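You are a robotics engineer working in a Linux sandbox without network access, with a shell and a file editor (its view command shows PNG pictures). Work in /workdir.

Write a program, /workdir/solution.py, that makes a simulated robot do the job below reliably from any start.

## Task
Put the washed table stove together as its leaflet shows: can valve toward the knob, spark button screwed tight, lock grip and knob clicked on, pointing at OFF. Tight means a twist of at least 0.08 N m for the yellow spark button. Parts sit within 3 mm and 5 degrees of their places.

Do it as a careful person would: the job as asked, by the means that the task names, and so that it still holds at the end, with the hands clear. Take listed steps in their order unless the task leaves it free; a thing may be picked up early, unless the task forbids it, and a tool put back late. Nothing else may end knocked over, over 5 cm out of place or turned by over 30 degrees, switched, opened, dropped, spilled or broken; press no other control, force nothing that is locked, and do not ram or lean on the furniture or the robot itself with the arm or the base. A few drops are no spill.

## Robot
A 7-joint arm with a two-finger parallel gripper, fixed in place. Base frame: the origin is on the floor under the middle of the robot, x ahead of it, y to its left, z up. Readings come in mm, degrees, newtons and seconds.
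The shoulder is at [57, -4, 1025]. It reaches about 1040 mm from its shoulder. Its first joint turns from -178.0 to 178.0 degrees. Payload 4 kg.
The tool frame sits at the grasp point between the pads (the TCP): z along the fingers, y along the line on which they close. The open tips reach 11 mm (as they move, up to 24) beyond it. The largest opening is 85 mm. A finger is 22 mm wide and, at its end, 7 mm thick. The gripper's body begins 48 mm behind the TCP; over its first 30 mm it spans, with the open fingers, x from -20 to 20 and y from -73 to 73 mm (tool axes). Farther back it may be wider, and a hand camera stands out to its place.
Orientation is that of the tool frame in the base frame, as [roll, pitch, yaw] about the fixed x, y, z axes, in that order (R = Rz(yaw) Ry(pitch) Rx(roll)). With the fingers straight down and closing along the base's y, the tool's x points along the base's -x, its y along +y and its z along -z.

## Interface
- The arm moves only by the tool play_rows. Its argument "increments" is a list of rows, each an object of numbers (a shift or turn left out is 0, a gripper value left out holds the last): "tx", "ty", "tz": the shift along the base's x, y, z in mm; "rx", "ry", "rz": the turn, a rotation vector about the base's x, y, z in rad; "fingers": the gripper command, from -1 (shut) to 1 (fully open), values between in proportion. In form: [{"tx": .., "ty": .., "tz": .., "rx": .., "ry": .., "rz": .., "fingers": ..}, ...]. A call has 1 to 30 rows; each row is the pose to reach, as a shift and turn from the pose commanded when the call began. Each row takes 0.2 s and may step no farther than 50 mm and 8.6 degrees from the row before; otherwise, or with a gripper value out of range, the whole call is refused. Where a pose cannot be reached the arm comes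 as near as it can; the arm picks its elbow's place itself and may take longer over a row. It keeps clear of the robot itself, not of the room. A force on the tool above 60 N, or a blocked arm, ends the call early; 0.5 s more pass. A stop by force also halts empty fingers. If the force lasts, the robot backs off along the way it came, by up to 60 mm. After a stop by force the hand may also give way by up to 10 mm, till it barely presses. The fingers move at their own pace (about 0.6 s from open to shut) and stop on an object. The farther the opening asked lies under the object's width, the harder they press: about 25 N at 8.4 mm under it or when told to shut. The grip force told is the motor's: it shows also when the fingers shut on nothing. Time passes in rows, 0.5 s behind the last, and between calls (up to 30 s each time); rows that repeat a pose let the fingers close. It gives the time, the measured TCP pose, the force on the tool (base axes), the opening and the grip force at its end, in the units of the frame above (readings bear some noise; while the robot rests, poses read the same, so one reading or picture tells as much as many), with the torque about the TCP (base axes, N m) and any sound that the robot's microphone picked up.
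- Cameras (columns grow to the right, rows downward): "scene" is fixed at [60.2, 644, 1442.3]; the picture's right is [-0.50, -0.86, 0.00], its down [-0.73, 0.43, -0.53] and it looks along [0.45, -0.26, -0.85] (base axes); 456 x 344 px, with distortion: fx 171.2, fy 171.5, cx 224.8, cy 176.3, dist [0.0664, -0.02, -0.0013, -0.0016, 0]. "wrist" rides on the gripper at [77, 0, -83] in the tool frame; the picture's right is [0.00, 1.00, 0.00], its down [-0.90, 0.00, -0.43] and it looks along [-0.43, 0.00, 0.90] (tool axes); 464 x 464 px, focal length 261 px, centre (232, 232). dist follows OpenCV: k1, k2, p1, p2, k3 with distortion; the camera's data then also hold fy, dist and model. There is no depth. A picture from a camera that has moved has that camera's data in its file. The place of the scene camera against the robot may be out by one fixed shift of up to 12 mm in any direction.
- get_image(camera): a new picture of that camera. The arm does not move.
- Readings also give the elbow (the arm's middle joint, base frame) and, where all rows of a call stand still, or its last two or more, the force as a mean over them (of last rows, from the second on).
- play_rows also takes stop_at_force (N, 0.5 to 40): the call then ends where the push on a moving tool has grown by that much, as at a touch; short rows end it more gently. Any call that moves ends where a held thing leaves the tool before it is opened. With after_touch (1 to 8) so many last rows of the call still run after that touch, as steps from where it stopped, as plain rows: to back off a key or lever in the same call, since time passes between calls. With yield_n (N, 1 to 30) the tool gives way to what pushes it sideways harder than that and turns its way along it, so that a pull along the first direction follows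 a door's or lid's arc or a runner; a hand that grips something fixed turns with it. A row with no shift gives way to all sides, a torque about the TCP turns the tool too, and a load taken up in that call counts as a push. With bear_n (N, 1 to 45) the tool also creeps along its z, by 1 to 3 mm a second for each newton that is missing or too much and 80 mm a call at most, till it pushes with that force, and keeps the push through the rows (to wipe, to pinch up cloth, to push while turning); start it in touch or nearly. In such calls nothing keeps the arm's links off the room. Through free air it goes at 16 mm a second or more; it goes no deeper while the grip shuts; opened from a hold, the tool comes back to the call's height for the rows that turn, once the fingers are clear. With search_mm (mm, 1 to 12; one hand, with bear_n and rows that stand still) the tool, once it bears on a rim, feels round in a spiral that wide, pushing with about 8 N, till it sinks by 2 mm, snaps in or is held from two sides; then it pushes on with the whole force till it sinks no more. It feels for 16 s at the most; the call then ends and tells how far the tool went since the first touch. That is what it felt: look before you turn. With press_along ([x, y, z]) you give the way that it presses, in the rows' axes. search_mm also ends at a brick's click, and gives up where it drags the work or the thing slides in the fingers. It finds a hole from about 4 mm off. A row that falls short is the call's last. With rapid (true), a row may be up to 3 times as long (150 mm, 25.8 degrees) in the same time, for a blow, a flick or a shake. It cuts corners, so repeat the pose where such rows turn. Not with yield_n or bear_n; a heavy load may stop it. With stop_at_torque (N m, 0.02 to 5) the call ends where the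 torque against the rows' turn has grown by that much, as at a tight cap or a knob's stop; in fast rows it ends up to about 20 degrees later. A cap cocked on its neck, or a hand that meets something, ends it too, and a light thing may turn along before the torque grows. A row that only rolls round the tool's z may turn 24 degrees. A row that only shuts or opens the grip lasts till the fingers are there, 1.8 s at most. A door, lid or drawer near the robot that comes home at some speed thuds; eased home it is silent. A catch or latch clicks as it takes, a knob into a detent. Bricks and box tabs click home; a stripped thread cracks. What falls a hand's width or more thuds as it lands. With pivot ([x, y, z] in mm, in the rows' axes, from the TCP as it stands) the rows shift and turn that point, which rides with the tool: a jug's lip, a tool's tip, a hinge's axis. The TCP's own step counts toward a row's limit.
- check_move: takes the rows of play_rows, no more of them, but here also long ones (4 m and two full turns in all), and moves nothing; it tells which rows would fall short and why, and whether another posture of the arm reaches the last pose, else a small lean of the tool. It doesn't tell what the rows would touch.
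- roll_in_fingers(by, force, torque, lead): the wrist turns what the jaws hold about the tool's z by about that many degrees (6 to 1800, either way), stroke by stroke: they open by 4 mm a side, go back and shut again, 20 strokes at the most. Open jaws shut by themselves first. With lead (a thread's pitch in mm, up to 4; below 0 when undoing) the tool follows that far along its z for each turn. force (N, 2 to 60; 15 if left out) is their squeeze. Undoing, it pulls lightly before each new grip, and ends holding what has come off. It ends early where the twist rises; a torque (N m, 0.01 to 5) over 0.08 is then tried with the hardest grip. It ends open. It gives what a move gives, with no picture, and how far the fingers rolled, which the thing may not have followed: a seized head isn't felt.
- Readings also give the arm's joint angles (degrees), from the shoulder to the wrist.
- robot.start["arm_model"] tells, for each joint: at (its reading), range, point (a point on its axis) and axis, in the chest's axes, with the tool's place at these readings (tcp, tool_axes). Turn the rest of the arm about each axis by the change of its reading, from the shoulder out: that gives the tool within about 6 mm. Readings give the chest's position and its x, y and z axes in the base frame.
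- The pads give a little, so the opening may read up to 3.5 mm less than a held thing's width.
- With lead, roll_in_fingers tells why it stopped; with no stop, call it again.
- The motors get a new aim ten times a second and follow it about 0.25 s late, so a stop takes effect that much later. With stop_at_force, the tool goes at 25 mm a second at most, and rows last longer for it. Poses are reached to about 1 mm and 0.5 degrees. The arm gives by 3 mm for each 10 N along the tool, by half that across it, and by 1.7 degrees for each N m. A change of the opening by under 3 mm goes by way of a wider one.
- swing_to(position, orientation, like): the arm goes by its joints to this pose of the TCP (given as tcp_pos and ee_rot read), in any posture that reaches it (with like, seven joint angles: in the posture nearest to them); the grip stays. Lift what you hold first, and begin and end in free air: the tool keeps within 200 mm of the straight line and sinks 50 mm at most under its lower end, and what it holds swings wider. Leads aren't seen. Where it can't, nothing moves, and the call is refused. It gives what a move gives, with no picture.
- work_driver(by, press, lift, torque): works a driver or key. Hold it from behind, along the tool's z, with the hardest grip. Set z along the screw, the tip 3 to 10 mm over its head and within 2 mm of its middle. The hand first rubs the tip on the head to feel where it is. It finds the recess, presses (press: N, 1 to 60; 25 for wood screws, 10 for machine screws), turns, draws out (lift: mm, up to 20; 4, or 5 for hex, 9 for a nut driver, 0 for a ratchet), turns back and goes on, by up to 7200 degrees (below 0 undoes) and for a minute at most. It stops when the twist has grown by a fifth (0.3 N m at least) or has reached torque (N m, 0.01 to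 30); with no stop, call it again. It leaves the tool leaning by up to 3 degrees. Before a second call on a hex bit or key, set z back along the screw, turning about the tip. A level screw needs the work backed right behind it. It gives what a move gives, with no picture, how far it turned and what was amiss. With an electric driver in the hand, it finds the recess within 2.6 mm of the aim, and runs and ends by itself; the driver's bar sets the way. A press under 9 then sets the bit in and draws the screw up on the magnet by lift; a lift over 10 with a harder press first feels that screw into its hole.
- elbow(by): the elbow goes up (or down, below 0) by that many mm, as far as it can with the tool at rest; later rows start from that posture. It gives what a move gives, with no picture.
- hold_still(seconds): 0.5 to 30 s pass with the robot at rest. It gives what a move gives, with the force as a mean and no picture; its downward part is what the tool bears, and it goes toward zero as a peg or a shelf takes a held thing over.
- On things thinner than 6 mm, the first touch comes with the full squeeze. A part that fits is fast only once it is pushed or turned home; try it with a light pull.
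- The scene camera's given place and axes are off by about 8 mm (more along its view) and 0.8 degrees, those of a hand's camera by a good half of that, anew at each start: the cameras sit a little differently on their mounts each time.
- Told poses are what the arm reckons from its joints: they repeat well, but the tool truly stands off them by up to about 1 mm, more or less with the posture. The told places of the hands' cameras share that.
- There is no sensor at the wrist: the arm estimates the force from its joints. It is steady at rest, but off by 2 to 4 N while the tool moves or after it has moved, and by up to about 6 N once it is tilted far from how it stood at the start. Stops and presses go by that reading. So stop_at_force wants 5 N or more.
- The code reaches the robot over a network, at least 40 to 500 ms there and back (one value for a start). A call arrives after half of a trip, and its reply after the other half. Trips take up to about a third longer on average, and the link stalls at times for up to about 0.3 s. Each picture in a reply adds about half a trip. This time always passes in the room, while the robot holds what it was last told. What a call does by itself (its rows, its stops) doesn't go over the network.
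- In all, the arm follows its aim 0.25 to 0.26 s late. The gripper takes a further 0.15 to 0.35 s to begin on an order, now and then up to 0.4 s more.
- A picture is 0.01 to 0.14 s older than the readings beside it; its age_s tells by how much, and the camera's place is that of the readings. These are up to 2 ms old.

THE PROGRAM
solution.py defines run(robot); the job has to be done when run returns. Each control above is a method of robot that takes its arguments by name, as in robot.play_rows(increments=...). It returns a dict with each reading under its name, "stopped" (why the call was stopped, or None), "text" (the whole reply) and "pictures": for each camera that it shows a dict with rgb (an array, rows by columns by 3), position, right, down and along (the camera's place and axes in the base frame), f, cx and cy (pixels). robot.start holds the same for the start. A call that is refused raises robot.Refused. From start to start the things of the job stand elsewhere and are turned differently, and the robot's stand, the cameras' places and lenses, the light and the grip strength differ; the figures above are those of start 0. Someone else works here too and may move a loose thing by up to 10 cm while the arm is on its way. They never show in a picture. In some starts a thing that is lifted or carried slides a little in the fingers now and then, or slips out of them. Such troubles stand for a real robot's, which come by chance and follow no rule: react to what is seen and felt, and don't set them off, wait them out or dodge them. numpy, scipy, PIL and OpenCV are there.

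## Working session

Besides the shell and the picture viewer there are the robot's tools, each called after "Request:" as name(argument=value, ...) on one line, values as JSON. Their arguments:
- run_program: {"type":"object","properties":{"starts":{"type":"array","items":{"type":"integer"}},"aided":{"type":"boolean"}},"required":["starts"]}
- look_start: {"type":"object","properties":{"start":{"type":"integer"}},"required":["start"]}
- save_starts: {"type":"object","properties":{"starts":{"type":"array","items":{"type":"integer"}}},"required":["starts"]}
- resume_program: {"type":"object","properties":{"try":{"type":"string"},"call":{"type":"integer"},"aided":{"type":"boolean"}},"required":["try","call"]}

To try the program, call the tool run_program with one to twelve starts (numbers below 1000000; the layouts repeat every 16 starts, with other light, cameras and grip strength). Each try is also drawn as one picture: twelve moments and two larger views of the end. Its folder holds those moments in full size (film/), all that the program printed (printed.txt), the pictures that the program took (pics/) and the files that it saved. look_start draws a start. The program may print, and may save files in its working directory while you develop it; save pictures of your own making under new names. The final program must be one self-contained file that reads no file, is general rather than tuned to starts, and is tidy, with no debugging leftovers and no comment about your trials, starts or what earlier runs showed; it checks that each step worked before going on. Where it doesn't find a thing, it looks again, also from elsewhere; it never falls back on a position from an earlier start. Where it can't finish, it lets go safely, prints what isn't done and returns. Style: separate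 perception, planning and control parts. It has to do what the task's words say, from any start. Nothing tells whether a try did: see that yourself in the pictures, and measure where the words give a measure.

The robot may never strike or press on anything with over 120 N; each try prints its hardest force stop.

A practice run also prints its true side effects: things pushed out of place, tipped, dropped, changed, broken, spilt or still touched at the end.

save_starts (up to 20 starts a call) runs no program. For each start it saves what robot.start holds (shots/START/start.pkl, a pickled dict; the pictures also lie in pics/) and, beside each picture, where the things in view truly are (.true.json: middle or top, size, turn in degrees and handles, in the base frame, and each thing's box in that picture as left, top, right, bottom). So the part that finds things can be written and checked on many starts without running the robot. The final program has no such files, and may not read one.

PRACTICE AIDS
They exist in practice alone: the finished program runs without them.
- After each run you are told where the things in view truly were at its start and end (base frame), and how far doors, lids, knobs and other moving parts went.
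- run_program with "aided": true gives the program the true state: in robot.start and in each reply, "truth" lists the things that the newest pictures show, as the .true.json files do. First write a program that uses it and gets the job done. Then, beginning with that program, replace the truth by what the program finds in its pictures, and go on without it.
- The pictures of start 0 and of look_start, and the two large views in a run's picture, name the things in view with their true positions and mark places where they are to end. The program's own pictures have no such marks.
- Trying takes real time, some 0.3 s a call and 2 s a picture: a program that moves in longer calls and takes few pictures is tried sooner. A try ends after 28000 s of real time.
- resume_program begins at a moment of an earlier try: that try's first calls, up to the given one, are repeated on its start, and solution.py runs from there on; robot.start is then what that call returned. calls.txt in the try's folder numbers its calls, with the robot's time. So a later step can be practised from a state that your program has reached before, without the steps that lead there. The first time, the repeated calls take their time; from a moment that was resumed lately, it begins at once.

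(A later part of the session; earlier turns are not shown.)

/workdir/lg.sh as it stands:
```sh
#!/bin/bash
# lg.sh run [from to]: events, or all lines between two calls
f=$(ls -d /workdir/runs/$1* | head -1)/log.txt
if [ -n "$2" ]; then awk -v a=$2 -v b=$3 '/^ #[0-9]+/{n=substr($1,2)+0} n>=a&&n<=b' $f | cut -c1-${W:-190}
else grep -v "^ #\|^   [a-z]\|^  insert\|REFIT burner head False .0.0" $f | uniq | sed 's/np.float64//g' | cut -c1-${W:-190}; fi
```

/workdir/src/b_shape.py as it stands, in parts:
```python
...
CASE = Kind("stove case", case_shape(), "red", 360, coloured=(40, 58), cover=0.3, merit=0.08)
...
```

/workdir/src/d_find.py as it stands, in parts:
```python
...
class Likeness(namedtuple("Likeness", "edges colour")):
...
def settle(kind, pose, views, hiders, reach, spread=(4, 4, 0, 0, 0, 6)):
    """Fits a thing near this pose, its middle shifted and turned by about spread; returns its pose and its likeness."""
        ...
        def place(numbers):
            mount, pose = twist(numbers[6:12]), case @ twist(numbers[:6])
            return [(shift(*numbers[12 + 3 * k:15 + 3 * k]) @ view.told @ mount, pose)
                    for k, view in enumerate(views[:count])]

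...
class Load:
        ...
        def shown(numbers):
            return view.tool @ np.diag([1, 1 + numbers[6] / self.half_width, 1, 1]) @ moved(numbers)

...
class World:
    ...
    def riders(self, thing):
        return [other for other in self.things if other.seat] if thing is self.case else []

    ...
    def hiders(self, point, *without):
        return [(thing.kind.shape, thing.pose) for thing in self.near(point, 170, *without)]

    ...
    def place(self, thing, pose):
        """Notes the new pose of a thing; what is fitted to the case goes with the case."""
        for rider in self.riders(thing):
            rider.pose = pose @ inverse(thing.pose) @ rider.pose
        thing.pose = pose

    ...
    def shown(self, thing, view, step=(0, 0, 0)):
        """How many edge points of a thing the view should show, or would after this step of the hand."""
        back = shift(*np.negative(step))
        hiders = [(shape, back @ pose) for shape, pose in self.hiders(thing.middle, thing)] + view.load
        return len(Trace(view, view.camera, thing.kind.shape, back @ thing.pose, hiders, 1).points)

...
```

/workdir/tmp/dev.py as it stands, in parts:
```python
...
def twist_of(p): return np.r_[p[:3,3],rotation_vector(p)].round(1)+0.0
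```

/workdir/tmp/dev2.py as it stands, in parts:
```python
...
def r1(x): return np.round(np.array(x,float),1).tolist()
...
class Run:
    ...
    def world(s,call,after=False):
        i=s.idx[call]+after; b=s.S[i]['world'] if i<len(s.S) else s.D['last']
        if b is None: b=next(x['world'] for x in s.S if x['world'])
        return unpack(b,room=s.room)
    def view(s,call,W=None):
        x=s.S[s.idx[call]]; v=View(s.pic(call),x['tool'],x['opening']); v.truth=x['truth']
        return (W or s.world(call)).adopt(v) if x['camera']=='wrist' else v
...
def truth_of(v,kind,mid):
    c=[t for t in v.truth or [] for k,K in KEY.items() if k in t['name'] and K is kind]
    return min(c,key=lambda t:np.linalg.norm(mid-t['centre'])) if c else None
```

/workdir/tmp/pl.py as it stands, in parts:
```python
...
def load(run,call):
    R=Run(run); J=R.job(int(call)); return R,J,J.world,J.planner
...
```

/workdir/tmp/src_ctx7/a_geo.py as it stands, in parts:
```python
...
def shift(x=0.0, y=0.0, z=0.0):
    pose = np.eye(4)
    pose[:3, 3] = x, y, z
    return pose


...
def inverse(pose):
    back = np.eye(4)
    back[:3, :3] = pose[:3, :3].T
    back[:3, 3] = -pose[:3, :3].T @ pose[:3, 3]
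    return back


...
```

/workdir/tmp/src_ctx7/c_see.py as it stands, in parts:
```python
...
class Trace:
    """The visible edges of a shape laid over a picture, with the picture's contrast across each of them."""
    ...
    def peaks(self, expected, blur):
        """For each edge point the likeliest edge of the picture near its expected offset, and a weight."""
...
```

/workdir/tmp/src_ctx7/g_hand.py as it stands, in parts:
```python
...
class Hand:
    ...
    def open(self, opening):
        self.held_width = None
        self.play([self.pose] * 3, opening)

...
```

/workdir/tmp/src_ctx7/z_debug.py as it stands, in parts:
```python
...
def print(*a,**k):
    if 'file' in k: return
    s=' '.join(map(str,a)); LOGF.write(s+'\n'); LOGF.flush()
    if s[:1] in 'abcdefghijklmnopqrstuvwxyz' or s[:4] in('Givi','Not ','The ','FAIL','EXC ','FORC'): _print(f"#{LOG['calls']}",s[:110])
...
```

```bash
cd /workdir && W=170 ./lg.sh 021_start70 269 280; W=170 ./lg.sh 021_start70 295 304; cat tmp/dev2.py; cat src/y_pack.txt
```

```text
 #269 pic
   RECOVER pot support 0.57 56s seats 1 [(0.57, 74), (0.57, 74), (0.57, 74), (0.57, 74), (0.57, 74), (0.56, 74)] at [-33.6, -55.1, 76.0] err [-0.1, -0.3, 0.1] tilt 74.8/7
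   sits burner cap True [0.78, 1.0] [0.9, 0.1] [0.78, 1.0] [1.2, 1.0] err [-0.4, -0.3, -0.0] tilt 0.1/0
   sits wind ring True [0.64, 1.0] [1.1, 0.2] [0.66, 1.0] [1.1, 1.0] err [1.5, 0.1, -0.4] tilt 0.1/0
   sits pot support True [0.66, 1.0] [1.3, 0.4] [0.64, 1.0] [1.2, 1.5] err [1.2, -0.9, -0.4] tilt 0.1/0
   sits pot support True [0.57, 1.0] [1.1, 0.2] [0.57, 1.0] [1.1, 0.8] err [0.5, -1.6, -0.3] tilt 0.1/0
   sits pot support True [0.65, 1.0] [0.2, 0.3] [0.65, 1.0] [0.7, 1.1] err [0.5, -0.2, -0.5] tilt 0.1/0
   refit pot support True [0.58, 1.0] [0.0, -0.0, 0.1, -0.0, -0.0, -0.0] err [-0.2, -0.4, 0.1] tilt 74.8/73
PLAN #269 pot support 11s cost 7.6 grip 1.5 w33.5/41.5 lean 37>40 tilt 75>0 drop 0 TO TABLE [-33.6, -55.2, 76.0]
 #270 play_20 t=530 z=911.6 F=[-0.9 -2.   1.9] w=41.5/0.1 q3=35 q7=-80  
 #271 swing t=532 z=911.7 F=[-0.8 -2.3  0.3] w=41.5/0.0 q3=18 q7=-90  
 #272 swing t=534 z=911.4 F=[-0.4 -1.7 -1. ] w=41.5/0.1 q3=1 q7=-98  
 #273 pic
   refit pot support True [0.58, 1.0] [-0.8, 0.1, 0.3, 0.2, 0.9, 0.3] err [-0.5, 0.0, 0.1] tilt 74.8/73
 #274 play_3 t=535 z=869.5 F=[-1.4 -2.   0.2] w=41.5/0.0 q3=1 q7=-101  
 #275 pic
   refit pot support True [0.67, 1.0] [-0.1, 0.1, -0.1, -0.1, -0.3, -0.1] err [-0.4, 0.3, 0.1] tilt 74.8/73
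 #276 play_2 t=536 z=865.2 F=[-1.4 -1.8  1.2] w=41.5/0.0 q3=1 q7=-101  
 #277 play_7 t=539 z=844.9 F=[-1.5 -1.2 -0.1] w=41.5/0.1 q3=2 q7=-103 stopped in row 7: the force on the tool changed by as much as was aske 
 #278 play_3 t=540 z=845.1 F=[-1.7 -1.3  0.1] w=41.5/0.0 q3=2 q7=-103  
pot support: the fingers did not get hold of it
  LET_GO #278
 #279 play_3 t=541 z=845.1 F=[-1.7 -1.1  0.1] w=41.5/0.2 q3=2 q7=-103  
 #280 play_4 t=543 z=860.4 F=[-0.9 -2.2 -0.3] w=41.5/0.0 q3=2 q7=-102  
 #295 pic
   RECOVER pot support 0.56 51s seats 1 [(0.56, 73), (0.56, 73), (0.56, 73), (0.56, 73), (0.56, 73), (0.56, 73)] at [-33.5, -54.6, 75.6] err [0.2, 0.0, -0.4] tilt 73.2/73
   sits burner cap True [0.78, 1.0] [1.2, 0.0] [0.81, 1.0] [1.3, 0.6] err [-0.4, -0.2, -0.0] tilt 0.1/0
   sits wind ring True [0.61, 1.0] [1.2, 0.2] [0.62, 1.0] [1.5, 1.4] err [-0.6, -0.8, -0.4] tilt 0.1/0
   sits pot support True [0.55, 1.0] [1.4, 0.4] [0.62, 1.0] [1.5, 1.9] err [1.1, -0.8, -0.4] tilt 0.1/0
   sits pot support True [0.52, 1.0] [1.4, 0.2] [0.53, 1.0] [1.6, 1.1] err [-0.6, -1.5, -0.3] tilt 0.1/0
   sits pot support True [0.66, 1.0] [0.2, 0.2] [0.66, 1.0] [0.5, 1.1] err [0.4, -0.1, -0.5] tilt 0.1/0
   refit pot support True [0.57, 1.0] [0.0, -0.0, 0.1, -0.0, -0.1, -0.0] err [0.1, 0.0, -0.4] tilt 73.2/73
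PLAN #295 pot support 13s cost 7.2 grip 1.5 w33.5/41.5 lean 36>40 tilt 73>0 drop 0 TO TABLE [-33.6, -54.7, 75.6]
 #296 play_21 t=626 z=911.6 F=[-0.6 -1.4 -0.8] w=41.9/0.1 q3=-18 q7=77  
 #297 pic
   refit pot support True [0.64, 1.0] [-0.9, 0.2, 0.2, 0.1, 0.5, 0.2] err [-0.1, 0.8, -0.4] tilt 73.2/73
 #298 play_3 t=628 z=870.6 F=[-0.7 -1.8  1.4] w=41.9/0.1 q3=-17 q7=74  
 #299 pic
   refit pot support True [0.51, 1.0] [0.5, 0.0, -0.5, -0.2, -0.7, -0.2] err [0.5, 0.6, -0.4] tilt 73.2/73
 #300 play_2 t=629 z=864.6 F=[-1.  -1.4  0.4] w=41.9/0.1 q3=-17 q7=74  
 #301 play_7 t=631 z=845.4 F=[-0.4 -0.9 -0.3] w=41.9/0.2 q3=-16 q7=72 stopped in row 7: the force on the tool changed by as much as was aske 
 #302 play_3 t=632 z=845.7 F=[-0.3 -1.2 -0.2] w=41.9/0.2 q3=-16 q7=72  
pot support: the fingers did not get hold of it
  LET_GO #302
 #303 play_3 t=634 z=845.6 F=[-0.4 -1.4 -0.3] w=41.9/0.1 q3=-16 q7=72  
 #304 play_4 t=635 z=860.9 F=[-1.4 -1.2 -0.3] w=41.9/0.1 q3=-17 q7=73  
import pickle,sys,os,glob,json
for f in sorted(glob.glob('/workdir/src/[a-x]_*.py'))+['/workdir/src/y_pack.txt']: exec(open(f).read())
np.set_printoptions(precision=2,suppress=True,linewidth=200)
def r1(x): return np.round(np.array(x,float),1).tolist()
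def r2(x): return np.round(np.array(x,float),2).tolist()
class Run:
    def __init__(s,name):
        s.dir=glob.glob(f'/workdir/runs/{name}*')[0]; s.D=pickle.load(open(s.dir+'/shots.pkl','rb')); s.S=s.D['shots']
        s.files=sorted((f for f in glob.glob(s.dir+'/pics/*.png') if not os.path.basename(f).startswith('000')),key=lambda f:int(os.path.basename(f).split('_')[0]))
        s.idx={x['call']:i for i,x in enumerate(s.S)}; s.room=None if s.D['room'] is None or s.D['room'] is False else s.D['room'].astype(float)
        s.calls=list(s.idx)
    def pic(s,call):
        f=s.files[s.idx[call]]; d=json.load(open(f[:-4]+'.json')); d['rgb']=cv2.imread(f)[:,:,::-1].copy()
        assert np.abs(np.array(d['position'])-s.S[s.idx[call]]['told'][:3,3]).max()<0.3
        return d
    def world(s,call,after=False):
        i=s.idx[call]+after; b=s.S[i]['world'] if i<len(s.S) else s.D['last']
        if b is None: b=next(x['world'] for x in s.S if x['world'])
        return unpack(b,room=s.room)
    def view(s,call,W=None):
        x=s.S[s.idx[call]]; v=View(s.pic(call),x['tool'],x['opening']); v.truth=x['truth']
        return (W or s.world(call)).adopt(v) if x['camera']=='wrist' else v
    def job(s,call):
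        return unpack(s.D['states'][max(k for k in s.D['states'] if k<=call)],room=s.room)
def sheet(ims,cols,fn='/workdir/tmp/v.png'):
    ims=list(ims)
    while len(ims)%cols: ims.append(ims[0]*0)
    cv2.imwrite(fn,np.vstack([np.hstack(ims[i:i+cols]) for i in range(0,len(ims),cols)]))
def draw(v,items,size=464,crop=(232,232,232),label='',hiders=None):
    cx,cy,r=crop; sc=size/(2*r); M=np.array([[sc,0,-(cx-r)*sc],[0,sc,-(cy-r)*sc]])
    im=cv2.warpAffine((255*(v.colour[:,:,::-1]/255)**.6).astype(np.uint8),M,(size,size),flags=cv2.INTER_CUBIC)
    for kind,pose in items:
        h=[(k.shape,p) for k,p in items if p is not pose and gap(p,pose)<300]
        for q in Trace(v,v.camera,kind.shape,pose,h,1).pixels:
            cv2.circle(im,tuple(((M@[*q,1])*16).astype(int).tolist()),14,(255,255,0) if kind is CASE else (255,0,255) if kind is SUPPORT else (0,255,0),-1,cv2.LINE_AA,4)
    cv2.putText(im,label,(5,16),0,0.5,(0,255,255),1); return im
def truth_of(v,kind,mid):
    c=[t for t in v.truth or [] for k,K in KEY.items() if k in t['name'] and K is kind]
    return min(c,key=lambda t:np.linalg.norm(mid-t['centre'])) if c else None
import pickle, io, zlib, base64, time, traceback, resource
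KEY={'pan':PAN,'burner head':HEAD,'burner cap':CAP,'wind ring':RING,'pot support':SUPPORT,'cradle':CRADLE,'gas can':CAN,'can cover':COVER,'battery':BATTERY,'spark':BUTTON,'lock grip':LOCK,'gas knob':KNOB,'stove case':CASE,'drying':STAND}
KINDS={k.name:k for k in KEY.values()}
def twist_of(p): return np.r_[p[:3,3],rotation_vector(p)]
def pack(obj,**outer):
    names={id(v):k for k,v in globals().items() if isinstance(v,Kind) or k in('Thing','World','Load','Job','Hand','Arm','Planner','Seat','Grip','Plan','Shape')}
    names={i:k for i,k in names.items() if k[0].isupper()}; names.update({id(v):k for k,v in outer.items() if v is not None})
    class P(pickle.Pickler):
        def persistent_id(s,o): return names.get(id(o))
    f=io.BytesIO(); P(f).dump(obj); return zlib.compress(f.getvalue())
def unpack(b,**outer):
    class U(pickle.Unpickler):
        def persistent_load(s,k): return outer[k] if k in outer else globals().get(k)
    return U(io.BytesIO(zlib.decompress(b))).load()
```

```bash
cd /workdir && W=190 ./lg.sh 021_start61 40 82; grep -h "REFIT stove case" runs/020*/log.txt runs/021*/log.txt | wc -l; grep -c "FIND_STOVE_AGAIN" runs/020*/log.txt runs/021*/log.txt | tr '\n' ' '
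```

```text
 #40 play_4 t=68 z=773.1 F=[ 1.4 -0.7 -2.3] w=77.2/33.5 q3=-16 q7=-2  
 #41 play_2 t=69 z=785.2 F=[ 0.7 -0.6 -1.8] w=77.2/33.5 q3=-16 q7=-2  
 #42 play_17 t=73 z=850.1 F=[ 0.4 -0.3 -1.2] w=77.2/33.3 q3=13 q7=-78  
 #43 pic
   held n=404 0.82/0.82 [0.0, -0.0, -0.0] 0.3deg over seat [-0.3, -0.7, 31.6] err [1.3, -0.9, -2.0] tilt 0.2/0
   REFIT stove case False [0.45, 0.82] [0.6, -0.1, 0.0, 0.0, 0.0, -0.1] err [0.5, -0.2, 1.4] tilt 0.0/0
 #44 play_4 t=75 z=865.3 F=[ 0.  -0.3 -3.2] w=77.2/33.8 q3=13 q7=-77  
 #45 play_2 t=76 z=864.2 F=[ 0.  -0.1 -2.9] w=77.2/33.4 q3=13 q7=-77  
  FIND_STOVE_AGAIN #45
 #46 pic
 #47 play_12 t=79 z=975.1 F=[ 0.2  0.3 -2.7] w=77.2/33.4 q3=14 q7=-87  
 #48 pic
   held n=404 0.79/0.79 [0.0, -0.0, -0.0] 0.1deg over seat [-210.6, -0.3, 156.6] err [1.0, 0.5, -2.0] tilt 0.3/0
 #49 play_8 t=82 z=974.0 F=[-0.2 -0.3 -3.2] w=77.2/33.8 q3=3 q7=-102  
 #50 pic
   held n=404 0.82/0.83 [0.0, -0.0, -0.0] 0.0deg over seat [-210.1, -140.6, 155.5] err [0.5, 0.2, -2.1] tilt 0.6/1
 #51 play_6 t=85 z=974.1 F=[-0.5  0.3 -3.2] w=77.2/34.0 q3=3 q7=-91  
 #52 pic
   held n=404 0.83/0.84 [-0.0, -0.0, -0.0] 0.0deg over seat [-140.5, -70.3, 155.7] err [0.2, 0.4, -2.0] tilt 0.4/1
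   refit stove case True [0.55, 1.0] [-1.6, -1.9, 0.0, 0.0, 0.0, 0.3] err [-1.9, -0.7, 1.4] tilt 0.0/0
 #53 play_10 t=88 z=849.3 F=[ 0.6  0.5 -2.2] w=77.2/33.5 q3=4 q7=-81  
 #54 pic
   held n=404 0.83/0.83 [-0.0, 0.0, 0.0] 0.0deg over seat [-0.1, -0.3, 30.8] err [0.9, -1.2, -1.9] tilt 0.0/0
   REFIT stove case False [0.38, 1.0] [0.6, 0.2, 0.0, 0.0, 0.0, -0.0] err [-1.9, -0.7, 1.4] tilt 0.0/0
 #55 play_2 t=89 z=846.7 F=[ 0.  -0.6 -2.2] w=77.2/33.9 q3=4 q7=-81  
 #56 pic
   held n=404 0.83/0.83 [-0.0, 0.0, -0.0] 0.0deg over seat [0.6, 0.4, 28.2] err [0.6, -0.5, -2.4] tilt 0.0/0
   REFIT stove case False [0.32, 1.0] [0.5, 0.2, 0.0, 0.0, 0.0, -0.0] err [-1.9, -0.7, 1.4] tilt 0.0/0
 #57 play_2 t=91 z=838.0 F=[ 0.1 -1.1 -3.1] w=77.2/33.6 q3=4 q7=-82  
 #58 play_15 t=93 z=832.6 F=[-0.4 -1.2 -0.6] w=77.2/33.9 q3=4 q7=-82 stopped in row 10: the force on the tool changed by as much as was ask 
 #59 pic
   SLID n=404 0.51/0.75 [-0.1, 0.0, -0.3] 4.0deg over seat [-0.5, 0.6, 14.7] err [0.5, -0.3, -1.9] tilt 4.2/4
 #60 play_4 t=95 z=838.1 F=[ 0.4 -1.2 -2.6] w=77.2/33.7 q3=1 q7=-78  
 #61 play_15 t=98 z=832.8 F=[ 0.7 -0.4 -2.3] w=77.2/33.6 q3=2 q7=-78 stopped in row 10: the force on the tool changed by as much as was ask 
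 #62 pic
   SLID n=404 0.49/0.73 [-0.0, -0.0, -0.3] 4.1deg over seat [-1.8, 0.8, 14.6] err [1.2, -0.1, -2.1] tilt 4.3/4
 #63 play_4 t=100 z=838.6 F=[-0.3 -0.9 -1.8] w=77.2/33.7 q3=-1 q7=-74  
 #64 play_16 t=104 z=821.7 F=[-0.3 -0.6  0.3] w=77.2/33.5 q3=-1 q7=-75 stopped in row 16: the force on the tool changed by as much as was ask 
 #65 pic
   SLID n=404 0.57/0.70 [0.0, 0.0, 0.0] 1.4deg over seat [1.8, 0.8, 4.0] err [0.9, -1.1, -1.6] tilt 1.6/2
 #66 play_6 t=106 z=837.0 F=[ 0.5 -0.5 -3.1] w=77.2/33.5 q3=0 q7=-76  
 #67 play_15 t=109 z=821.1 F=[-0.5 -2.   3.4] w=77.2/33.4 q3=0 q7=-76  
 #68 pic
   held n=404 0.66/0.71 [-0.1, -0.0, 0.0] 0.5deg over seat [1.3, 0.4, 3.0] err [0.3, -0.5, -1.6] tilt 1.4/2
 #69 play_6 t=112 z=834.1 F=[ 0.3  0.  -1.6] w=77.2/34.0 q3=1 q7=-76  
 #70 play_13 t=114 z=832.4 F=[ 0.4 -0.1 -0.9] w=77.2/33.4 q3=1 q7=-76 stopped in row 7: the force on the tool changed by as much as was aske 
 #71 pic
   SLID n=404 0.49/0.71 [-0.0, -0.0, -0.2] 4.2deg over seat [-1.4, 1.0, 14.7] err [0.7, -0.9, -1.9] tilt 4.2/4
  INSERT drip pan False 14 calls
 #72 play_4 t=115 z=847.0 F=[ 0.7  0.  -2.9] w=77.2/33.7 q3=0 q7=-75  
 #73 play_2 t=116 z=858.1 F=[ 0.6 -0.4 -2.1] w=77.2/34.1 q3=0 q7=-75  
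  FIND_STOVE_AGAIN #73
 #74 pic
 #75 play_9 t=119 z=967.9 F=[-1.3 -0.7 -3. ] w=77.2/33.6 q3=1 q7=-81  
 #76 pic
   held n=404 0.76/0.76 [-0.0, -0.0, 0.0] 0.0deg over seat [-141.4, 0.5, 150.1] err [0.6, -0.4, -1.5] tilt 4.2/4
 #77 play_11 t=122 z=968.1 F=[-0.7  0.5 -2.9] w=77.2/33.4 q3=3 q7=-82  
 #78 pic
   held n=404 0.76/0.76 [0.0, -0.0, -0.0] 0.0deg over seat [-72.1, -209.8, 150.3] err [-0.1, 0.3, -1.3] tilt 4.4/4
 #79 play_10 t=125 z=969.6 F=[1.1 1.2 0. ] w=37.2/3.3 q3=1 q7=-92 stopped in row 10: the held thing left the tool; the commanded pose is 
drip pan: it slipped out of the fingers
  LET_GO #79
 #80 play_3 t=128 z=969.3 F=[ 0.8  1.2 -0.2] w=84.8/0.1 q3=1 q7=-92  {'heard': 'thud'}
 #81 play_4 t=129 z=984.9 F=[ 1.   0.  -0.4] w=84.8/0.0 q3=1 q7=-91  
 #82 play_2 t=130 z=984.2 F=[ 1.   0.4 -0.6] w=84.8/0.1 q3=1 q7=-91  
  REVIEW #82
68
runs/020_start48/log.txt:1 runs/020_start49/log.txt:4 runs/020_start50/log.txt:0 runs/020_start51/log.txt:0 runs/020_start52/log.txt:3 runs/020_start53/log.txt:0 runs/020_start54/log.txt:0 runs/020_start55/log.txt:1 runs/020_start56/log.txt:0 runs/020_start57/log.txt:0 runs/020_start58/log.txt:0 runs/020_start59/log.txt:0 runs/021_start60/log.txt:0 runs/021_start61/log.txt:2 runs/021_start62/log.txt:0 runs/021_start63/log.txt:3 runs/021_start64/log.txt:1 runs/021_start65/log.txt:1 runs/021_start66/log.txt:1 runs/021_start67/log.txt:5 runs/021_start68/log.txt:1 runs/021_start69/log.txt:1 runs/021_start70/log.txt:0 runs/021_start71/log.txt:0 
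```

```bash
cd /workdir && for d in runs/019* runs/020* runs/021*; do awk -v d=$(basename $d) '/^PLAN/{p=$3" "$4} /^ #[0-9]+/{n=$1} {a[NR]=$0} /FIND_STOVE_AGAIN/{print d, p, n, "|", substr(prev,1,110); show=1} /refit stove|REFIT stove|RECOVER case/{ if(show){print "        ->", substr($0,1,110); if($0 !~ /REFIT/) show=0}; prev=$0} /INSERT.*False/{prev=$0}' $d/log.txt; done
```

```text
019_start32 can cover #364 |   INSERT can cover False 14 calls
        ->    refit stove case True [0.74, 1.0] [0.6, -0.1, 0.0, 0.0, 0.0, -0.0] err [1.8, -1.3, 2.8] tilt 0.0/0
019_start33 gas can #260 |    REFIT stove case False [0.43, 1.0] [0.0, 0.4, 0.0, 0.0, 0.0, 0.0] err [1.0, 0.3, 4.0] tilt 0.0/0
        ->    refit stove case True [0.78, 1.0] [0.4, 0.5, 0.0, 0.0, 0.0, 0.0] err [1.6, 0.4, 4.0] tilt 0.0/0
019_start35 lock grip #670 |   INSERT lock grip False 14 calls
        ->    refit stove case True [0.7, 1.0] [0.1, -0.2, 0.0, 0.0, 0.0, 0.2] err [2.0, -0.8, 2.7] tilt 0.0/0
019_start36 pot support #188 |    REFIT stove case False [0.38, 1.0] [-0.1, -0.0, 0.0, 0.0, 0.0, -0.0] err [0.6, 1.4, 3.0] tilt 0.0/0
        ->    refit stove case True [0.64, 1.0] [0.1, -0.4, 0.0, 0.0, 0.0, 0.1] err [0.4, 1.0, 3.0] tilt 0.0/0
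019_start36 pot support #224 |    REFIT stove case False [0.35, 1.0] [0.3, 0.1, 0.0, 0.0, 0.0, 0.0] err [0.0, 1.0, 3.0] tilt 0.0/0
        ->    refit stove case True [0.65, 1.0] [-0.2, 0.9, 0.0, 0.0, 0.0, -0.0] err [0.5, 1.8, 3.0] tilt 0.0/0
019_start36 gas knob #736 |    REFIT stove case False [0.41, 1.0] [-0.0, 0.0, 0.0, 0.0, 0.0, -0.0] err [0.7, 1.4, 3.0] tilt 0.0/0
        ->    refit stove case True [0.71, 1.0] [-0.0, -0.6, 0.0, 0.0, 0.0, 0.2] err [0.3, 1.0, 3.0] tilt 0.0/0
019_start37 pot support #194 |    REFIT stove case False [0.27, 1.0] [0.2, 0.3, 0.0, 0.0, 0.0, 0.0] err [-0.8, 0.0, 2.6] tilt 0.0/0
        ->    refit stove case True [0.68, 1.0] [-0.1, 0.7, 0.0, 0.0, 0.0, -0.1] err [-0.4, 0.6, 2.6] tilt 0.0/0
019_start41 gas knob #475 |   INSERT gas knob False 14 calls
        ->    refit stove case True [0.76, 1.0] [-0.2, -0.0, 0.0, 0.0, 0.0, 0.1] err [1.2, -0.2, 2.4] tilt 0.0/0
020_start48 pot support #214 |    REFIT stove case False [0.36, 1.0] [0.2, 0.1, 0.0, 0.0, 0.0, 0.1] err [0.2, 0.6, 2.7] tilt 0.0/0
        ->    refit stove case True [0.73, 1.0] [0.7, 0.4, 0.0, 0.0, 0.0, 0.0] err [1.0, 0.3, 2.7] tilt 0.0/0
020_start49 drip pan #47 |    REFIT stove case False [0.47, 0.33] [-0.2, -0.2, 0.0, 0.0, 0.0, -0.1] err [-0.1, 0.2, 3.1] tilt 0.0/0
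        ->    refit stove case True [0.49, 1.0] [0.5, 0.7, 0.0, 0.0, 0.0, -0.2] err [0.8, 0.4, 3.1] tilt 0.0/0
020_start49 pot support #261 |    REFIT stove case False [0.51, 0.5] [-0.0, 0.2, 0.0, 0.0, 0.0, -0.1] err [0.4, 0.0, 3.1] tilt 0.0/0
        ->    refit stove case True [0.5, 1.0] [-0.7, 0.4, 0.0, 0.0, 0.0, -0.1] err [0.2, 0.7, 3.1] tilt 0.0/0
020_start49 gas can #319 |    REFIT stove case False [0.44, 0.5] [0.0, 0.3, 0.0, 0.0, 0.0, 0.0] err [-0.1, 0.3, 3.1] tilt 0.0/0
        ->    refit stove case True [0.55, 1.0] [-0.2, 0.3, 0.0, 0.0, 0.0, 0.1] err [-0.0, 0.7, 3.1] tilt 0.0/0
020_start49 spark button #441 |   INSERT spark button False 14 calls
        ->    refit stove case True [0.49, 1.0] [-2.2, -0.4, 0.0, 0.0, 0.0, 0.1] err [-1.5, 1.9, 3.1] tilt 0.0/0
020_start52 drip pan #50 |    REFIT stove case False [0.54, 0.25] [-0.2, -0.0, 0.0, 0.0, 0.0, 0.0] err [-0.2, 0.2, 2.0] tilt 0.0/0
        ->    refit stove case True [0.47, 1.0] [0.1, 0.0, 0.0, 0.0, 0.0, -0.0] err [-0.1, 0.2, 2.0] tilt 0.0/0
020_start52 burner head #87 |    REFIT stove case False [0.51, 0.25] [0.2, 0.1, 0.0, 0.0, 0.0, -0.0] err [-0.1, 0.2, 2.0] tilt 0.0/0
        ->    refit stove case True [0.59, 1.0] [-0.0, 0.2, 0.0, 0.0, 0.0, -0.0] err [0.0, 0.4, 2.0] tilt 0.0/0
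020_start52 burner cap #126 |    REFIT stove case False [0.55, 0.34] [0.2, -0.1, 0.0, 0.0, 0.0, -0.0] err [0.0, 0.4, 2.0] tilt 0.0/0
        ->    refit stove case True [0.53, 1.0] [-0.0, -0.3, 0.0, 0.0, 0.0, 0.0] err [-0.2, 0.2, 2.0] tilt 0.0/0
020_start55 gas can #461 |    REFIT stove case False [0.54, 0.33] [-0.1, 0.1, 0.0, 0.0, 0.0, 0.0] err [-0.2, -0.8, 2.7] tilt 0.0/0
        ->    refit stove case True [0.65, 1.0] [-0.5, -0.1, 0.0, 0.0, 0.0, 0.0] err [-0.6, -0.5, 2.7] tilt 0.0/0
021_start61 drip pan #45 |    REFIT stove case False [0.45, 0.82] [0.6, -0.1, 0.0, 0.0, 0.0, -0.1] err [0.5, -0.2, 1.4] tilt 0.0/0
        ->    refit stove case True [0.55, 1.0] [-1.6, -1.9, 0.0, 0.0, 0.0, 0.3] err [-1.9, -0.7, 1.4] tilt 0.0/0
021_start61 drip pan #73 |   INSERT drip pan False 14 calls
        ->    refit stove case True [0.66, 1.0] [1.7, 1.4, 0.0, 0.0, 0.0, -0.5] err [0.3, -0.7, 1.4] tilt 0.0/0
021_start63 drip pan #87 |    REFIT stove case False [0.47, 0.33] [0.1, 0.2, 0.0, 0.0, 0.0, 0.0] err [0.6, 0.1, 3.1] tilt 0.0/0
        ->    refit stove case True [0.7, 1.0] [0.6, 0.1, 0.0, 0.0, 0.0, -0.3] err [1.1, -0.2, 3.1] tilt 0.0/0
021_start63 pot support #288 |   INSERT pot support False 14 calls
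        ->    refit stove case True [0.73, 1.0] [-0.2, -0.0, 0.0, 0.0, 0.0, -0.1] err [0.7, -0.4, 3.1] tilt 0.0/0
021_start63 spark button #533 |    REFIT stove case False [0.45, 1.0] [-0.6, -0.0, 0.0, 0.0, 0.0, 0.0] err [-0.5, 0.5, 3.1] tilt 0.0/0
        ->    refit stove case True [0.74, 1.0] [1.8, -0.1, 0.0, 0.0, 0.0, 0.1] err [0.8, -0.7, 3.1] tilt 0.0/0
021_start64 drip pan #70 |    REFIT stove case False [0.54, 0.33] [-0.3, 0.3, 0.0, 0.0, 0.0, -0.0] err [-0.6, -1.3, 2.8] tilt 0.0/0
        ->    refit stove case True [0.77, 1.0] [0.0, 0.6, 0.0, 0.0, 0.0, 0.2] err [-0.1, -0.9, 2.8] tilt 0.0/0
021_start65 spark button #444 |   INSERT spark button False 14 calls
        ->    refit stove case True [0.72, 1.0] [0.0, -0.5, 0.0, 0.0, 0.0, 0.1] err [-0.5, -0.5, 2.7] tilt 0.0/0
021_start66 pot support #300 |   INSERT pot support False 14 calls
        ->    refit stove case True [0.8, 1.0] [-0.1, -0.1, 0.0, 0.0, 0.0, -0.0] err [-0.6, 1.6, 2.7] tilt 0.0/0
021_start67 pot support #168 |    REFIT stove case False [0.38, 1.0] [-0.2, -0.1, 0.0, 0.0, 0.0, -0.0] err [0.9, 0.1, 3.0] tilt 0.0/0
        ->    refit stove case True [0.58, 1.0] [0.2, 0.1, 0.0, 0.0, 0.0, 0.0] err [1.1, 0.0, 3.0] tilt 0.0/0
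021_start67 pot support #204 |    REFIT stove case False [0.44, 1.0] [0.1, -0.2, 0.0, 0.0, 0.0, 0.0] err [0.8, 0.2, 3.0] tilt 0.0/0
        ->    refit stove case True [0.64, 1.0] [0.4, 0.5, 0.0, 0.0, 0.0, 0.0] err [1.5, 0.2, 3.0] tilt 0.0/0
021_start67 pot support #238 |    REFIT stove case False [0.44, 0.5] [0.0, 0.5, 0.0, 0.0, 0.0, 0.0] err [1.1, -0.6, 3.0] tilt 0.0/0
        ->    refit stove case True [0.54, 1.0] [-0.4, 1.1, 0.0, 0.0, 0.0, 0.1] err [1.6, 0.5, 3.0] tilt 0.0/0
021_start67 gas can #309 |    REFIT stove case False [0.5, 0.5] [0.0, 0.1, 0.0, 0.0, 0.0, -0.0] err [1.5, 0.5, 3.0] tilt 0.0/0
        ->    refit stove case True [0.54, 1.0] [0.8, 0.9, 0.0, 0.0, 0.0, 0.1] err [2.7, 0.6, 3.0] tilt 0.0/0
021_start67 can cover #374 |    REFIT stove case False [0.4, 1.0] [-0.0, 0.2, 0.0, 0.0, 0.0, -0.0] err [1.8, 0.4, 3.0] tilt 0.0/0
        ->    refit stove case True [0.5, 1.0] [-0.0, 0.5, 0.0, 0.0, 0.0, 0.1] err [2.1, 0.8, 3.0] tilt 0.0/0
021_start68 spark button #561 |   INSERT spark button False 14 calls
        ->    refit stove case True [0.79, 1.0] [0.3, -0.2, 0.0, 0.0, 0.0, 0.1] err [0.6, -0.8, 2.7] tilt 0.0/0
021_start69 pot support #223 |    REFIT stove case False [0.4, 1.0] [0.2, 0.2, 0.0, 0.0, 0.0, 0.0] err [-1.1, 0.0, 3.2] tilt 0.0/0
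        ->    refit stove case True [0.7, 1.0] [-0.3, 0.3, 0.0, 0.0, 0.0, -0.0] err [-1.1, 0.5, 3.2] tilt 0.0/0
```

```bash
cd /workdir && grep -c "RECOVER case" runs/018*/log.txt runs/019*/log.txt runs/02*/log.txt | grep -v ":0"; cat src/c_see.py
```

```text
# ======================================================================================
# Perception
# ======================================================================================

HUES = {"red": (358, 12, 0.42), "orange": (22, 11, 0.38), "yellow": (47, 13, 0.35), "green": (135, 40, 0.3),
        "blue": (216, 18, 0.5)}


def ramp(value, zero, one):
    return np.clip((value - zero) / (one - zero), 0, 1)


class View:
    """One picture, with the pose and the opening that the hand had when it was taken."""

    def __init__(self, picture, tool, opening):
        self.colour = np.asarray(picture["rgb"], np.float32)
        if "dist" in picture:
            lens = np.array([[picture["f"], 0, picture["cx"]], [0, picture["f"], picture["cy"]], [0, 0, 1]])
            self.colour = cv2.undistort(self.colour, lens, np.array(picture["dist"]))
        self.told = np.eye(4)
        self.told[:3] = np.c_[picture["right"], picture["down"], picture["along"], picture["position"]]
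        self.told[:3, :3] = Rotation.from_matrix(self.told[:3, :3]).as_matrix()
        self.focal, self.centre = picture["f"], np.array([picture["cx"], picture["cy"]]) - 0.5
        self.tool, self.hand, self.camera = tool, hand_shape(opening), self.told
        self.load, self.cache = [], {}

    def pixels(self, points):
        """Where points, given in the camera's frame, show."""
        return points[..., :2] / np.maximum(points[..., 2:], 1.0) * self.focal + self.centre

    def inside(self, pixels, border=3):
        size = np.array(self.colour.shape[1::-1])
        return ((pixels > border) & (pixels < size - 1 - border)).all(axis=-1)

    def project(self, points):
        return self.pixels(carry(inverse(self.camera), points))

    def silhouette(self, shape, pose):
        mask = np.zeros(self.colour.shape[:2], np.uint8)
        for corners in shape.corners:
            ahead = carry(inverse(self.camera) @ pose, corners)
            if ahead[:, 2].max() > 15:
                ahead[:, 2] = np.maximum(ahead[:, 2], 15)
                cv2.fillConvexPoly(mask, cv2.convexHull(np.rint(self.pixels(ahead)).astype(np.int32)), 1)
        return mask

    def open_area(self):
        """The pixels that show neither the hand nor its load."""
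        if "open" not in self.cache:
            masks = [self.silhouette(shape, pose) for shape, pose in [(self.hand, self.tool)] + self.load]
            self.cache["open"] = 1 - cv2.dilate(np.max(masks, axis=0), np.ones((11, 11), np.uint8))
        return self.cache["open"].astype(np.float32)

    def tint(self, name):
        """For each pixel, from 0 to 1, how well it has the colour, whatever the cast of the picture."""
        if "hsv" not in self.cache:
            colour, gain = cv2.GaussianBlur(self.colour, (0, 0), 0.6), np.ones(3, np.float32)
            some = colour[::4, ::4].reshape(-1, 3)
            for widest in (0.3, 0.12):
                top = (some * gain).max(axis=1)
                greys = some[(np.ptp(some * gain, axis=1) < widest * top) & (top > 50) & (top < 240)]
                if len(greys) > 200:
                    gain = np.median(greys.mean(axis=1, keepdims=True) / greys, axis=0)
            hue, saturation, value = cv2.split(cv2.cvtColor(np.minimum(colour * gain, 255), cv2.COLOR_RGB2HSV))
            self.cache["hsv"] = hue, saturation * value / (value + 8), value
        if name not in self.cache:
            hue, saturation, value = self.cache["hsv"]
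            if name == "black":
                tint = ramp(value, 95, 65) * ramp(saturation, 0.45, 0.3)
            elif name == "grey":
                tint = ramp(value, 45, 65) * ramp(saturation, 0.26, 0.16)
            else:
                middle, width, least = HUES[name]
                tint = ramp(np.abs(wrap(hue - middle)), width + 4, width - 2) * ramp(saturation, least - 0.1, least)
            self.cache[name] = tint.astype(np.float32)
        return self.cache[name]

    def bare(self):
        """The pixels that are pale and smooth like a bare table."""
        self.tint("grey")
        _, saturation, value = self.cache["hsv"]
        value = cv2.GaussianBlur(value, (0, 0), 1.0)
        smooth = cv2.morphologyEx(value, cv2.MORPH_GRADIENT, np.ones((3, 3))) < 9 + 0.04 * value
        return cv2.erode(np.float32(smooth & (saturation < 0.45) & (value > 55)), np.ones((7, 7)))


def sample(image, pixels):
    pixels = pixels.astype(np.float32)
    return cv2.remap(image, pixels[..., 0], pixels[..., 1], cv2.INTER_LINEAR, borderMode=cv2.BORDER_REPLICATE)


class Trace:
    """The visible edges of a shape laid over a picture, with the picture's contrast across each of them."""
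    STEP = 0.5

    def __init__(self, view, camera, shape, pose, hiders, reach):
        self.view, self.reach = view, reach
        seen = inverse(camera) @ pose
        eye = inverse(seen)[:3, 3]
        points, tangents = shape.edges_from(eye)
        ahead = carry(seen, points)
        pixels = view.pixels(ahead)
        along = view.pixels(carry(seen, points + tangents)) - pixels
        keep = view.inside(pixels) & (ahead[:, 2] > 30)
        keep &= np.linalg.norm(along, axis=1) * ahead[:, 2] > 0.25 * view.focal
        keep[keep] = ~shape.hides(eye, points[keep])
        for other, place, grown in [(view.hand, view.tool, 2.5)] + [(s, p, 1.0) for s, p in hiders]:
            back = inverse(place)
            keep[keep] = ~other.hides(carry(back, camera[:3, 3]), carry(back @ pose, points[keep]), grown)
        self.keep, self.points, self.tangents, self.pixels = keep, points[keep], tangents[keep], pixels[keep]
        self.pixel_steps = ahead[keep, 2, None, None] / view.focal * seen[:2, :3]
        self.slack = np.maximum(0.8, 0.6 * view.focal / ahead[keep, 2])
        along = unit(along[keep])
        self.normals = np.c_[-along[:, 1], along[:, 0]]
        self.steps = np.arange(-reach, reach + 0.1, self.STEP)
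        self.contrast = self.slope = np.zeros((len(self.points), len(self.steps)), np.float32)
        if len(self.points):
            self.measure(along)

    def measure(self, along):
        wide = np.arange(-self.reach - 0.5, self.reach + 0.6, self.STEP)
        line = self.pixels[:, None] + wide[None, :, None] * self.normals[:, None]
        colour = sum(sample(self.view.colour, line + k * along[:, None]) for k in (-1.5, -0.5, 0.5, 1.5)) / 4
        self.contrast = np.linalg.norm(colour[:, 2:] - colour[:, :-2], axis=2) / np.sqrt(3)
        self.slope = np.linalg.norm(colour[:, 2:] ** 2 - colour[:, :-2] ** 2, axis=2)

    def offsets(self, seen, points=None):
        """How far each edge point moves across its edge if the shape is seen at another pose."""
        pixels = self.view.pixels(carry(seen, self.points if points is None else points))
        return ((pixels - self.pixels) * self.normals).sum(axis=1)

    def best_shift(self):
        """The offsets of the edge points under the shift in the picture that lays them best on its edges."""
        span = np.arange(1 - self.reach, self.reach - 0.9, self.STEP if self.reach < 10 else 1.0)
        shifts = np.stack(np.meshgrid(span, span), axis=-1).reshape(-1, 2)
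        shifts = shifts[np.linalg.norm(shifts, axis=1) <= self.reach - 1]
        offsets = self.normals @ shifts.T
        columns = np.rint((offsets + self.reach) / self.STEP).astype(int)
        score = np.take_along_axis(self.contrast / (self.contrast + 12), columns, axis=1).sum(axis=0)
        return offsets[:, np.argmax(score * (1 - 0.1 * (shifts ** 2).sum(axis=1) / self.reach ** 2))]

    def peaks(self, expected, blur):
        """For each edge point the likeliest edge of the picture near its expected offset, and a weight."""
        c, rows = self.contrast, np.arange(len(self.contrast))
        peak = (c[:, 1:-1] >= c[:, :-2]) & (c[:, 1:-1] > c[:, 2:])
        strength = peak * c[:, 1:-1] ** 2 / (c[:, 1:-1] ** 2 + 6.0 ** 2)
        best = np.argmax(strength * np.exp(-0.5 * ((self.steps[1:-1] - expected[:, None]) / blur) ** 2), axis=1)
        left, middle, right = (self.slope[rows, best + k] for k in range(3))
        fine = np.clip(0.5 * (right - left) / np.maximum(2 * middle - left - right, 1e-3), -1.0, 1.0)
        return self.steps[best + 1] + fine * self.STEP, strength[rows, best]

    def imprint(self):
        """A shape of the edge points that the picture bears out, each moved to just where it shows them."""
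        offsets, strength = self.peaks(np.zeros(len(self.points)), 1.5)
        points = self.points + np.einsum("n,ni,nij->nj", offsets, self.normals, self.pixel_steps)
        shape, clear = Shape(), (strength > 0.4) & (np.abs(offsets) < 2.8)
        shape.points, shape.tangents = points[clear], self.tangents[clear]
        return shape


def fit_edges(sights, place, spread, reach, guess=None):
    """Finds the numbers, each with its expected spread, that lay shapes on the edges in pictures.

    sights lists (view, shape, hiders); place(numbers) gives (camera, pose of the shape) for each of them;
    reach is how many pixels the first guess may be off. Returns the numbers, their covariance and, for
    each sight, how many edge points are in view and how many of them lie on an edge.
    """
    spread = np.asarray(spread, float)
    numbers, free = np.zeros(len(spread)) if guess is None else np.array(guess), np.flatnonzero(spread)
    for blur in (None, 1.5, 0.8)[0 if reach else 1:]:
        traces = [Trace(view, camera, shape, pose, hiders, 3.5 if blur else reach + 2)
                  for (view, shape, hiders), (camera, pose) in zip(sights, place(numbers))]
        slopes = np.array([np.concatenate([trace.offsets(inverse(camera) @ pose) for trace, (camera, pose)
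                                           in zip(traces, place(numbers + 0.01 * step))]) / 0.01
                           for step in np.eye(len(spread))[free]]).T
        cuts = np.cumsum([len(trace.points) for trace in traces])[:-1]
        expected = np.zeros(len(slopes)) if blur else np.concatenate([trace.best_shift() for trace in traces])
        width = blur or 2.0
        for _ in range(5):
            found = [trace.peaks(part, width) for trace, part in zip(traces, np.split(expected, cuts))]
            offsets, strength = (np.concatenate(column) for column in zip(*found))
            weight = strength / (1 + ((offsets - expected) / (0.7 * width)) ** 2) ** 2
            covariance = np.linalg.inv(slopes.T @ (slopes * weight[:, None]) + np.diag(spread[free] ** -2))
            step = covariance @ (slopes.T @ (weight * offsets) - numbers[free] / spread[free] ** 2)
            expected = slopes @ step
        numbers[free] += step
    slack = np.concatenate([trace.slack for trace in traces])
    on_edge = np.split(strength * (np.abs(offsets - expected) < slack), cuts)
    return numbers, covariance, np.array([(len(part), part.sum()) for part in on_edge])
```

```bash
cd /workdir && cat > tmp/t50.py <<'E'
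exec(open('/workdir/tmp/dev2.py').read())
import re
rng=np.random.default_rng(int(sys.argv[1])); out=[]
for name in sys.argv[2:]:
    R=Run(name); L=open(R.dir+'/log.txt').read().split('\n')
    calls=[int(L[i].split()[0][1:]) for i in range(len(L)-2) if L[i].endswith(' pic') and 'over seat' in L[i+1] and 'stove case' in L[i+2]]
    for c in calls:
        W=R.world(c,after=True)
        if not W.load: continue
        v=R.view(c,W); n=W.shown(W.case,v)
        if n<=30: continue
        def test():
            pose,like=settle(CASE,W.case.pose,[v],W.hiders(W.case.middle,W.case),4,(0.3,0.3,0,0,0,0.1))
            tot=np.zeros(2)
            for th in [W.case]+W.riders(W.case):
                tr=Trace(v,v.camera,th.kind.shape,pose@inverse(W.case.pose)@th.pose,W.hiders(th.middle,th)+v.load,3.5)
                if len(tr.points):
                    o,s=tr.peaks(np.zeros(len(tr.points)),0.8); tot+=[len(o),(s*(np.abs(o)<tr.slack)).sum()]
            return like.edges,like.colour,tot[1]/(tot[0]+10),tot[0],W.shown(W.case,v)
        a=test(); p0=W.case.pose; bs=[]
        for k in range(2):
            d=rng.uniform(10,100); an=rng.uniform(0,6.283); W.place(W.case,shift(d*np.cos(an),d*np.sin(an))@p0); bs.append(test()); W.place(W.case,p0)
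        out.append((name,c,W.load.thing.kind.name,a,bs))
pickle.dump(out,open(f'/workdir/tmp/t50_{sys.argv[1]}.pkl','wb'))
E
export OMP_NUM_THREADS=1; (timeout 550 python tmp/t50.py 1 020_start49 020_start52 021_start67 020_start48 021_start63 021_start61 & timeout 550 python tmp/t50.py 2 020_start55 021_start69 019_start36 019_start37 020_start50 020_start57; wait)
python - <<'E'
import pickle,numpy as np
o=pickle.load(open('/workdir/tmp/t50_1.pkl','rb'))+pickle.load(open('/workdir/tmp/t50_2.pkl','rb'))
A=np.array([x[3] for x in o]); B=np.array([b for x in o for b in x[4]]); B=B[B[:,4]>30]
print(len(A),len(B))
for nm,f in (('edges',lambda X:X[:,0]),('mild',lambda X:X[:,0]*(.7+.3*X[:,1])),('all',lambda X:X[:,2])):
    print(nm,'true pct',np.round(np.percentile(f(A),[0,1,3,10,50]),2),'moved pct',np.round(np.percentile(f(B),[50,80,90,95,99,100]),2))
    print('   ',[(t,round(float((f(A)<t).mean()),3),round(float((f(B)>=t).mean()),3)) for t in (.2,.25,.3,.35,.4,.45)])
E
```

```text
366 715
edges true pct [0.25 0.36 0.4  0.48 0.62] moved pct [0.1  0.17 0.23 0.28 0.38 0.66]
    [(0.2, 0.0, 0.131), (0.25, 0.003, 0.077), (0.3, 0.005, 0.036), (0.35, 0.011, 0.018), (0.4, 0.036, 0.007), (0.45, 0.079, 0.006)]
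mild true pct [0.25 0.33 0.37 0.43 0.62] moved pct [0.09 0.16 0.22 0.27 0.37 0.66]
    [(0.2, 0.0, 0.115), (0.25, 0.003, 0.063), (0.3, 0.005, 0.032), (0.35, 0.016, 0.015), (0.4, 0.068, 0.006), (0.45, 0.131, 0.004)]
all true pct [0.29 0.37 0.43 0.51 0.64] moved pct [0.13 0.18 0.21 0.24 0.32 0.46]
    [(0.2, 0.0, 0.116), (0.25, 0.0, 0.039), (0.3, 0.003, 0.014), (0.35, 0.008, 0.007), (0.4, 0.03, 0.001), (0.45, 0.041, 0.001)]
```

```bash
cd /workdir && cat > tmp/t51.py <<'E'
exec(open('/workdir/tmp/dev2.py').read())
for name in sys.argv[1:]:
    R=Run(name); L=open(R.dir+'/log.txt').read().split('\n')
    for i,l in enumerate(L):
        if 'FIND_STOVE_AGAIN' not in l: continue
        j=next(k for k in range(i,len(L)) if 'stove case' in L[k] or 'slipped' in L[k])
        if 'slipped' in L[j]: continue
        calls=[int(x.split()[0][1:]) for x in L[i:j] if x.endswith(' pic')][1:]
        W=R.world(calls[-1]); V=[R.view(c,R.world(c,after=True) if c!=calls[-1] else W) for c in calls]
        t=truth_of(V[-1],CASE,W.case.middle); s=f"{name} {calls[0]} old {r1((W.case.middle-t['centre'])[:2]) if t else ''}"
        for reach,sp in ((0,(.3,.3,0,0,0,.1)),(0,(1,1,0,0,0,.3)),(5,(1,1,0,0,0,.3))):
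            p,like=settle(CASE,W.case.pose,V,W.hiders(W.case.middle,W.case),reach,sp)
            s+=f" | {like.edges:.2f} {r1(twist_of(inverse(W.case.pose)@p)[[0,1,5]])}"
        print(s)
E
export OMP_NUM_THREADS=1; timeout 550 python tmp/t51.py 020_start49 020_start52 021_start67 020_start48 021_start63 021_start61 021_start64 021_start65 021_start66 021_start68 021_start69 019_start32 019_start35 019_start36 019_start41
```

```text
020_start49 50 old [-0.1, 0.2] | 0.49 [0.4, 0.3, 0.0] | 0.50 [0.5, 0.6, -0.1] | 0.49 [0.5, 0.7, -0.2]
020_start49 264 old [0.4, 0.0] | 0.50 [-0.5, 0.3, -0.1] | 0.49 [-0.6, 0.4, -0.1] | 0.50 [-0.7, 0.3, -0.1]
020_start49 323 old [-0.1, 0.3] | 0.55 [-0.1, 0.3, 0.1] | 0.56 [-0.2, 0.3, 0.1] | 0.55 [-0.2, 0.3, 0.1]
020_start49 444 old [0.3, 0.7] | 0.54 [0.4, -0.3, 0.1] | 0.54 [0.6, -0.3, 0.1] | 0.49 [-2.2, -0.4, 0.1]
020_start52 53 old [-0.2, 0.2] | 0.47 [0.1, 0.0, -0.0] | 0.47 [0.1, 0.0, -0.0] | 0.47 [0.1, 0.0, -0.0]
020_start52 90 old [-0.1, 0.2] | 0.59 [-0.0, 0.2, -0.0] | 0.59 [-0.0, 0.2, -0.0] | 0.59 [-0.0, 0.2, -0.0]
020_start52 129 old [0.0, 0.4] | 0.53 [-0.0, -0.3, 0.0] | 0.54 [-0.0, -0.3, 0.0] | 0.53 [-0.0, -0.3, 0.0]
021_start67 171 old [0.9, 0.1] | 0.58 [0.2, 0.1, 0.0] | 0.58 [0.2, 0.1, 0.0] | 0.58 [0.2, 0.1, 0.0]
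021_start67 207 old [0.8, 0.2] | 0.64 [0.4, 0.4, 0.0] | 0.64 [0.4, 0.5, 0.0] | 0.64 [0.4, 0.5, 0.0]
021_start67 241 old [1.1, -0.6] | 0.52 [-0.3, 0.9, 0.1] | 0.55 [-0.4, 1.1, 0.1] | 0.54 [-0.4, 1.1, 0.1]
021_start67 313 old [1.5, 0.5] | 0.53 [0.7, 0.8, 0.0] | 0.53 [0.8, 0.9, 0.0] | 0.54 [0.8, 0.9, 0.1]
021_start67 377 old [1.8, 0.4] | 0.52 [-0.0, 0.3, 0.0] | 0.51 [-0.0, 0.4, 0.1] | 0.50 [-0.0, 0.5, 0.1]
020_start48 217 old [0.2, 0.6] | 0.72 [0.7, 0.4, 0.0] | 0.73 [0.7, 0.4, 0.0] | 0.73 [0.7, 0.4, 0.0]
021_start63 90 old [0.6, 0.1] | 0.70 [0.5, 0.0, -0.2] | 0.70 [0.6, 0.1, -0.3] | 0.70 [0.6, 0.1, -0.3]
021_start63 291 old [0.8, -0.5] | 0.73 [-0.1, -0.0, -0.1] | 0.73 [-0.2, -0.0, -0.1] | 0.73 [-0.2, -0.0, -0.1]
021_start63 536 old [-0.5, 0.5] | 0.68 [1.3, -0.1, 0.0] | 0.73 [1.7, -0.1, 0.1] | 0.74 [1.8, -0.1, 0.1]
021_start61 48 old [0.5, -0.2] | 0.44 [0.2, -0.4, -0.2] | 0.45 [-0.2, -0.2, -0.5] | 0.55 [-1.6, -1.9, 0.3]
021_start64 73 old [-0.6, -1.3] | 0.78 [0.0, 0.5, 0.1] | 0.78 [0.0, 0.6, 0.2] | 0.77 [0.0, 0.6, 0.2]
021_start65 448 old [-0.2, -0.1] | 0.72 [0.1, -0.5, 0.0] | 0.72 [0.1, -0.5, 0.0] | 0.72 [0.0, -0.5, 0.1]
021_start66 303 old [-0.5, 1.5] | 0.80 [-0.1, -0.1, -0.0] | 0.80 [-0.1, -0.1, 0.0] | 0.80 [-0.1, -0.1, -0.0]
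021_start68 564 old [0.6, -0.4] | 0.79 [0.3, -0.2, 0.1] | 0.79 [0.3, -0.2, 0.1] | 0.79 [0.3, -0.2, 0.1]
021_start69 226 old [-1.1, 0.0] | 0.70 [-0.3, 0.3, -0.0] | 0.70 [-0.3, 0.3, -0.0] | 0.70 [-0.3, 0.3, -0.0]
019_start32 367 old [1.5, -0.8] | 0.74 [0.5, -0.1, -0.0] | 0.74 [0.6, -0.1, -0.0] | 0.74 [0.6, -0.1, -0.0]
019_start35 673 old [2.1, -0.6] | 0.70 [0.1, -0.2, 0.1] | 0.70 [0.1, -0.2, 0.2] | 0.70 [0.1, -0.2, 0.2]
019_start36 191 old [0.6, 1.4] | 0.64 [0.1, -0.4, 0.1] | 0.64 [0.1, -0.4, 0.1] | 0.64 [0.1, -0.4, 0.1]
019_start36 227 old [0.0, 1.0] | 0.65 [-0.2, 0.9, -0.0] | 0.65 [-0.2, 0.9, -0.0] | 0.65 [-0.2, 0.9, -0.0]
019_start36 739 old [0.7, 1.4] | 0.71 [-0.0, -0.5, 0.1] | 0.71 [-0.0, -0.6, 0.2] | 0.71 [-0.0, -0.6, 0.2]
019_start41 478 old [1.4, -0.3] | 0.75 [-0.1, -0.0, 0.1] | 0.75 [-0.2, -0.0, 0.1] | 0.76 [-0.2, -0.0, 0.1]
```

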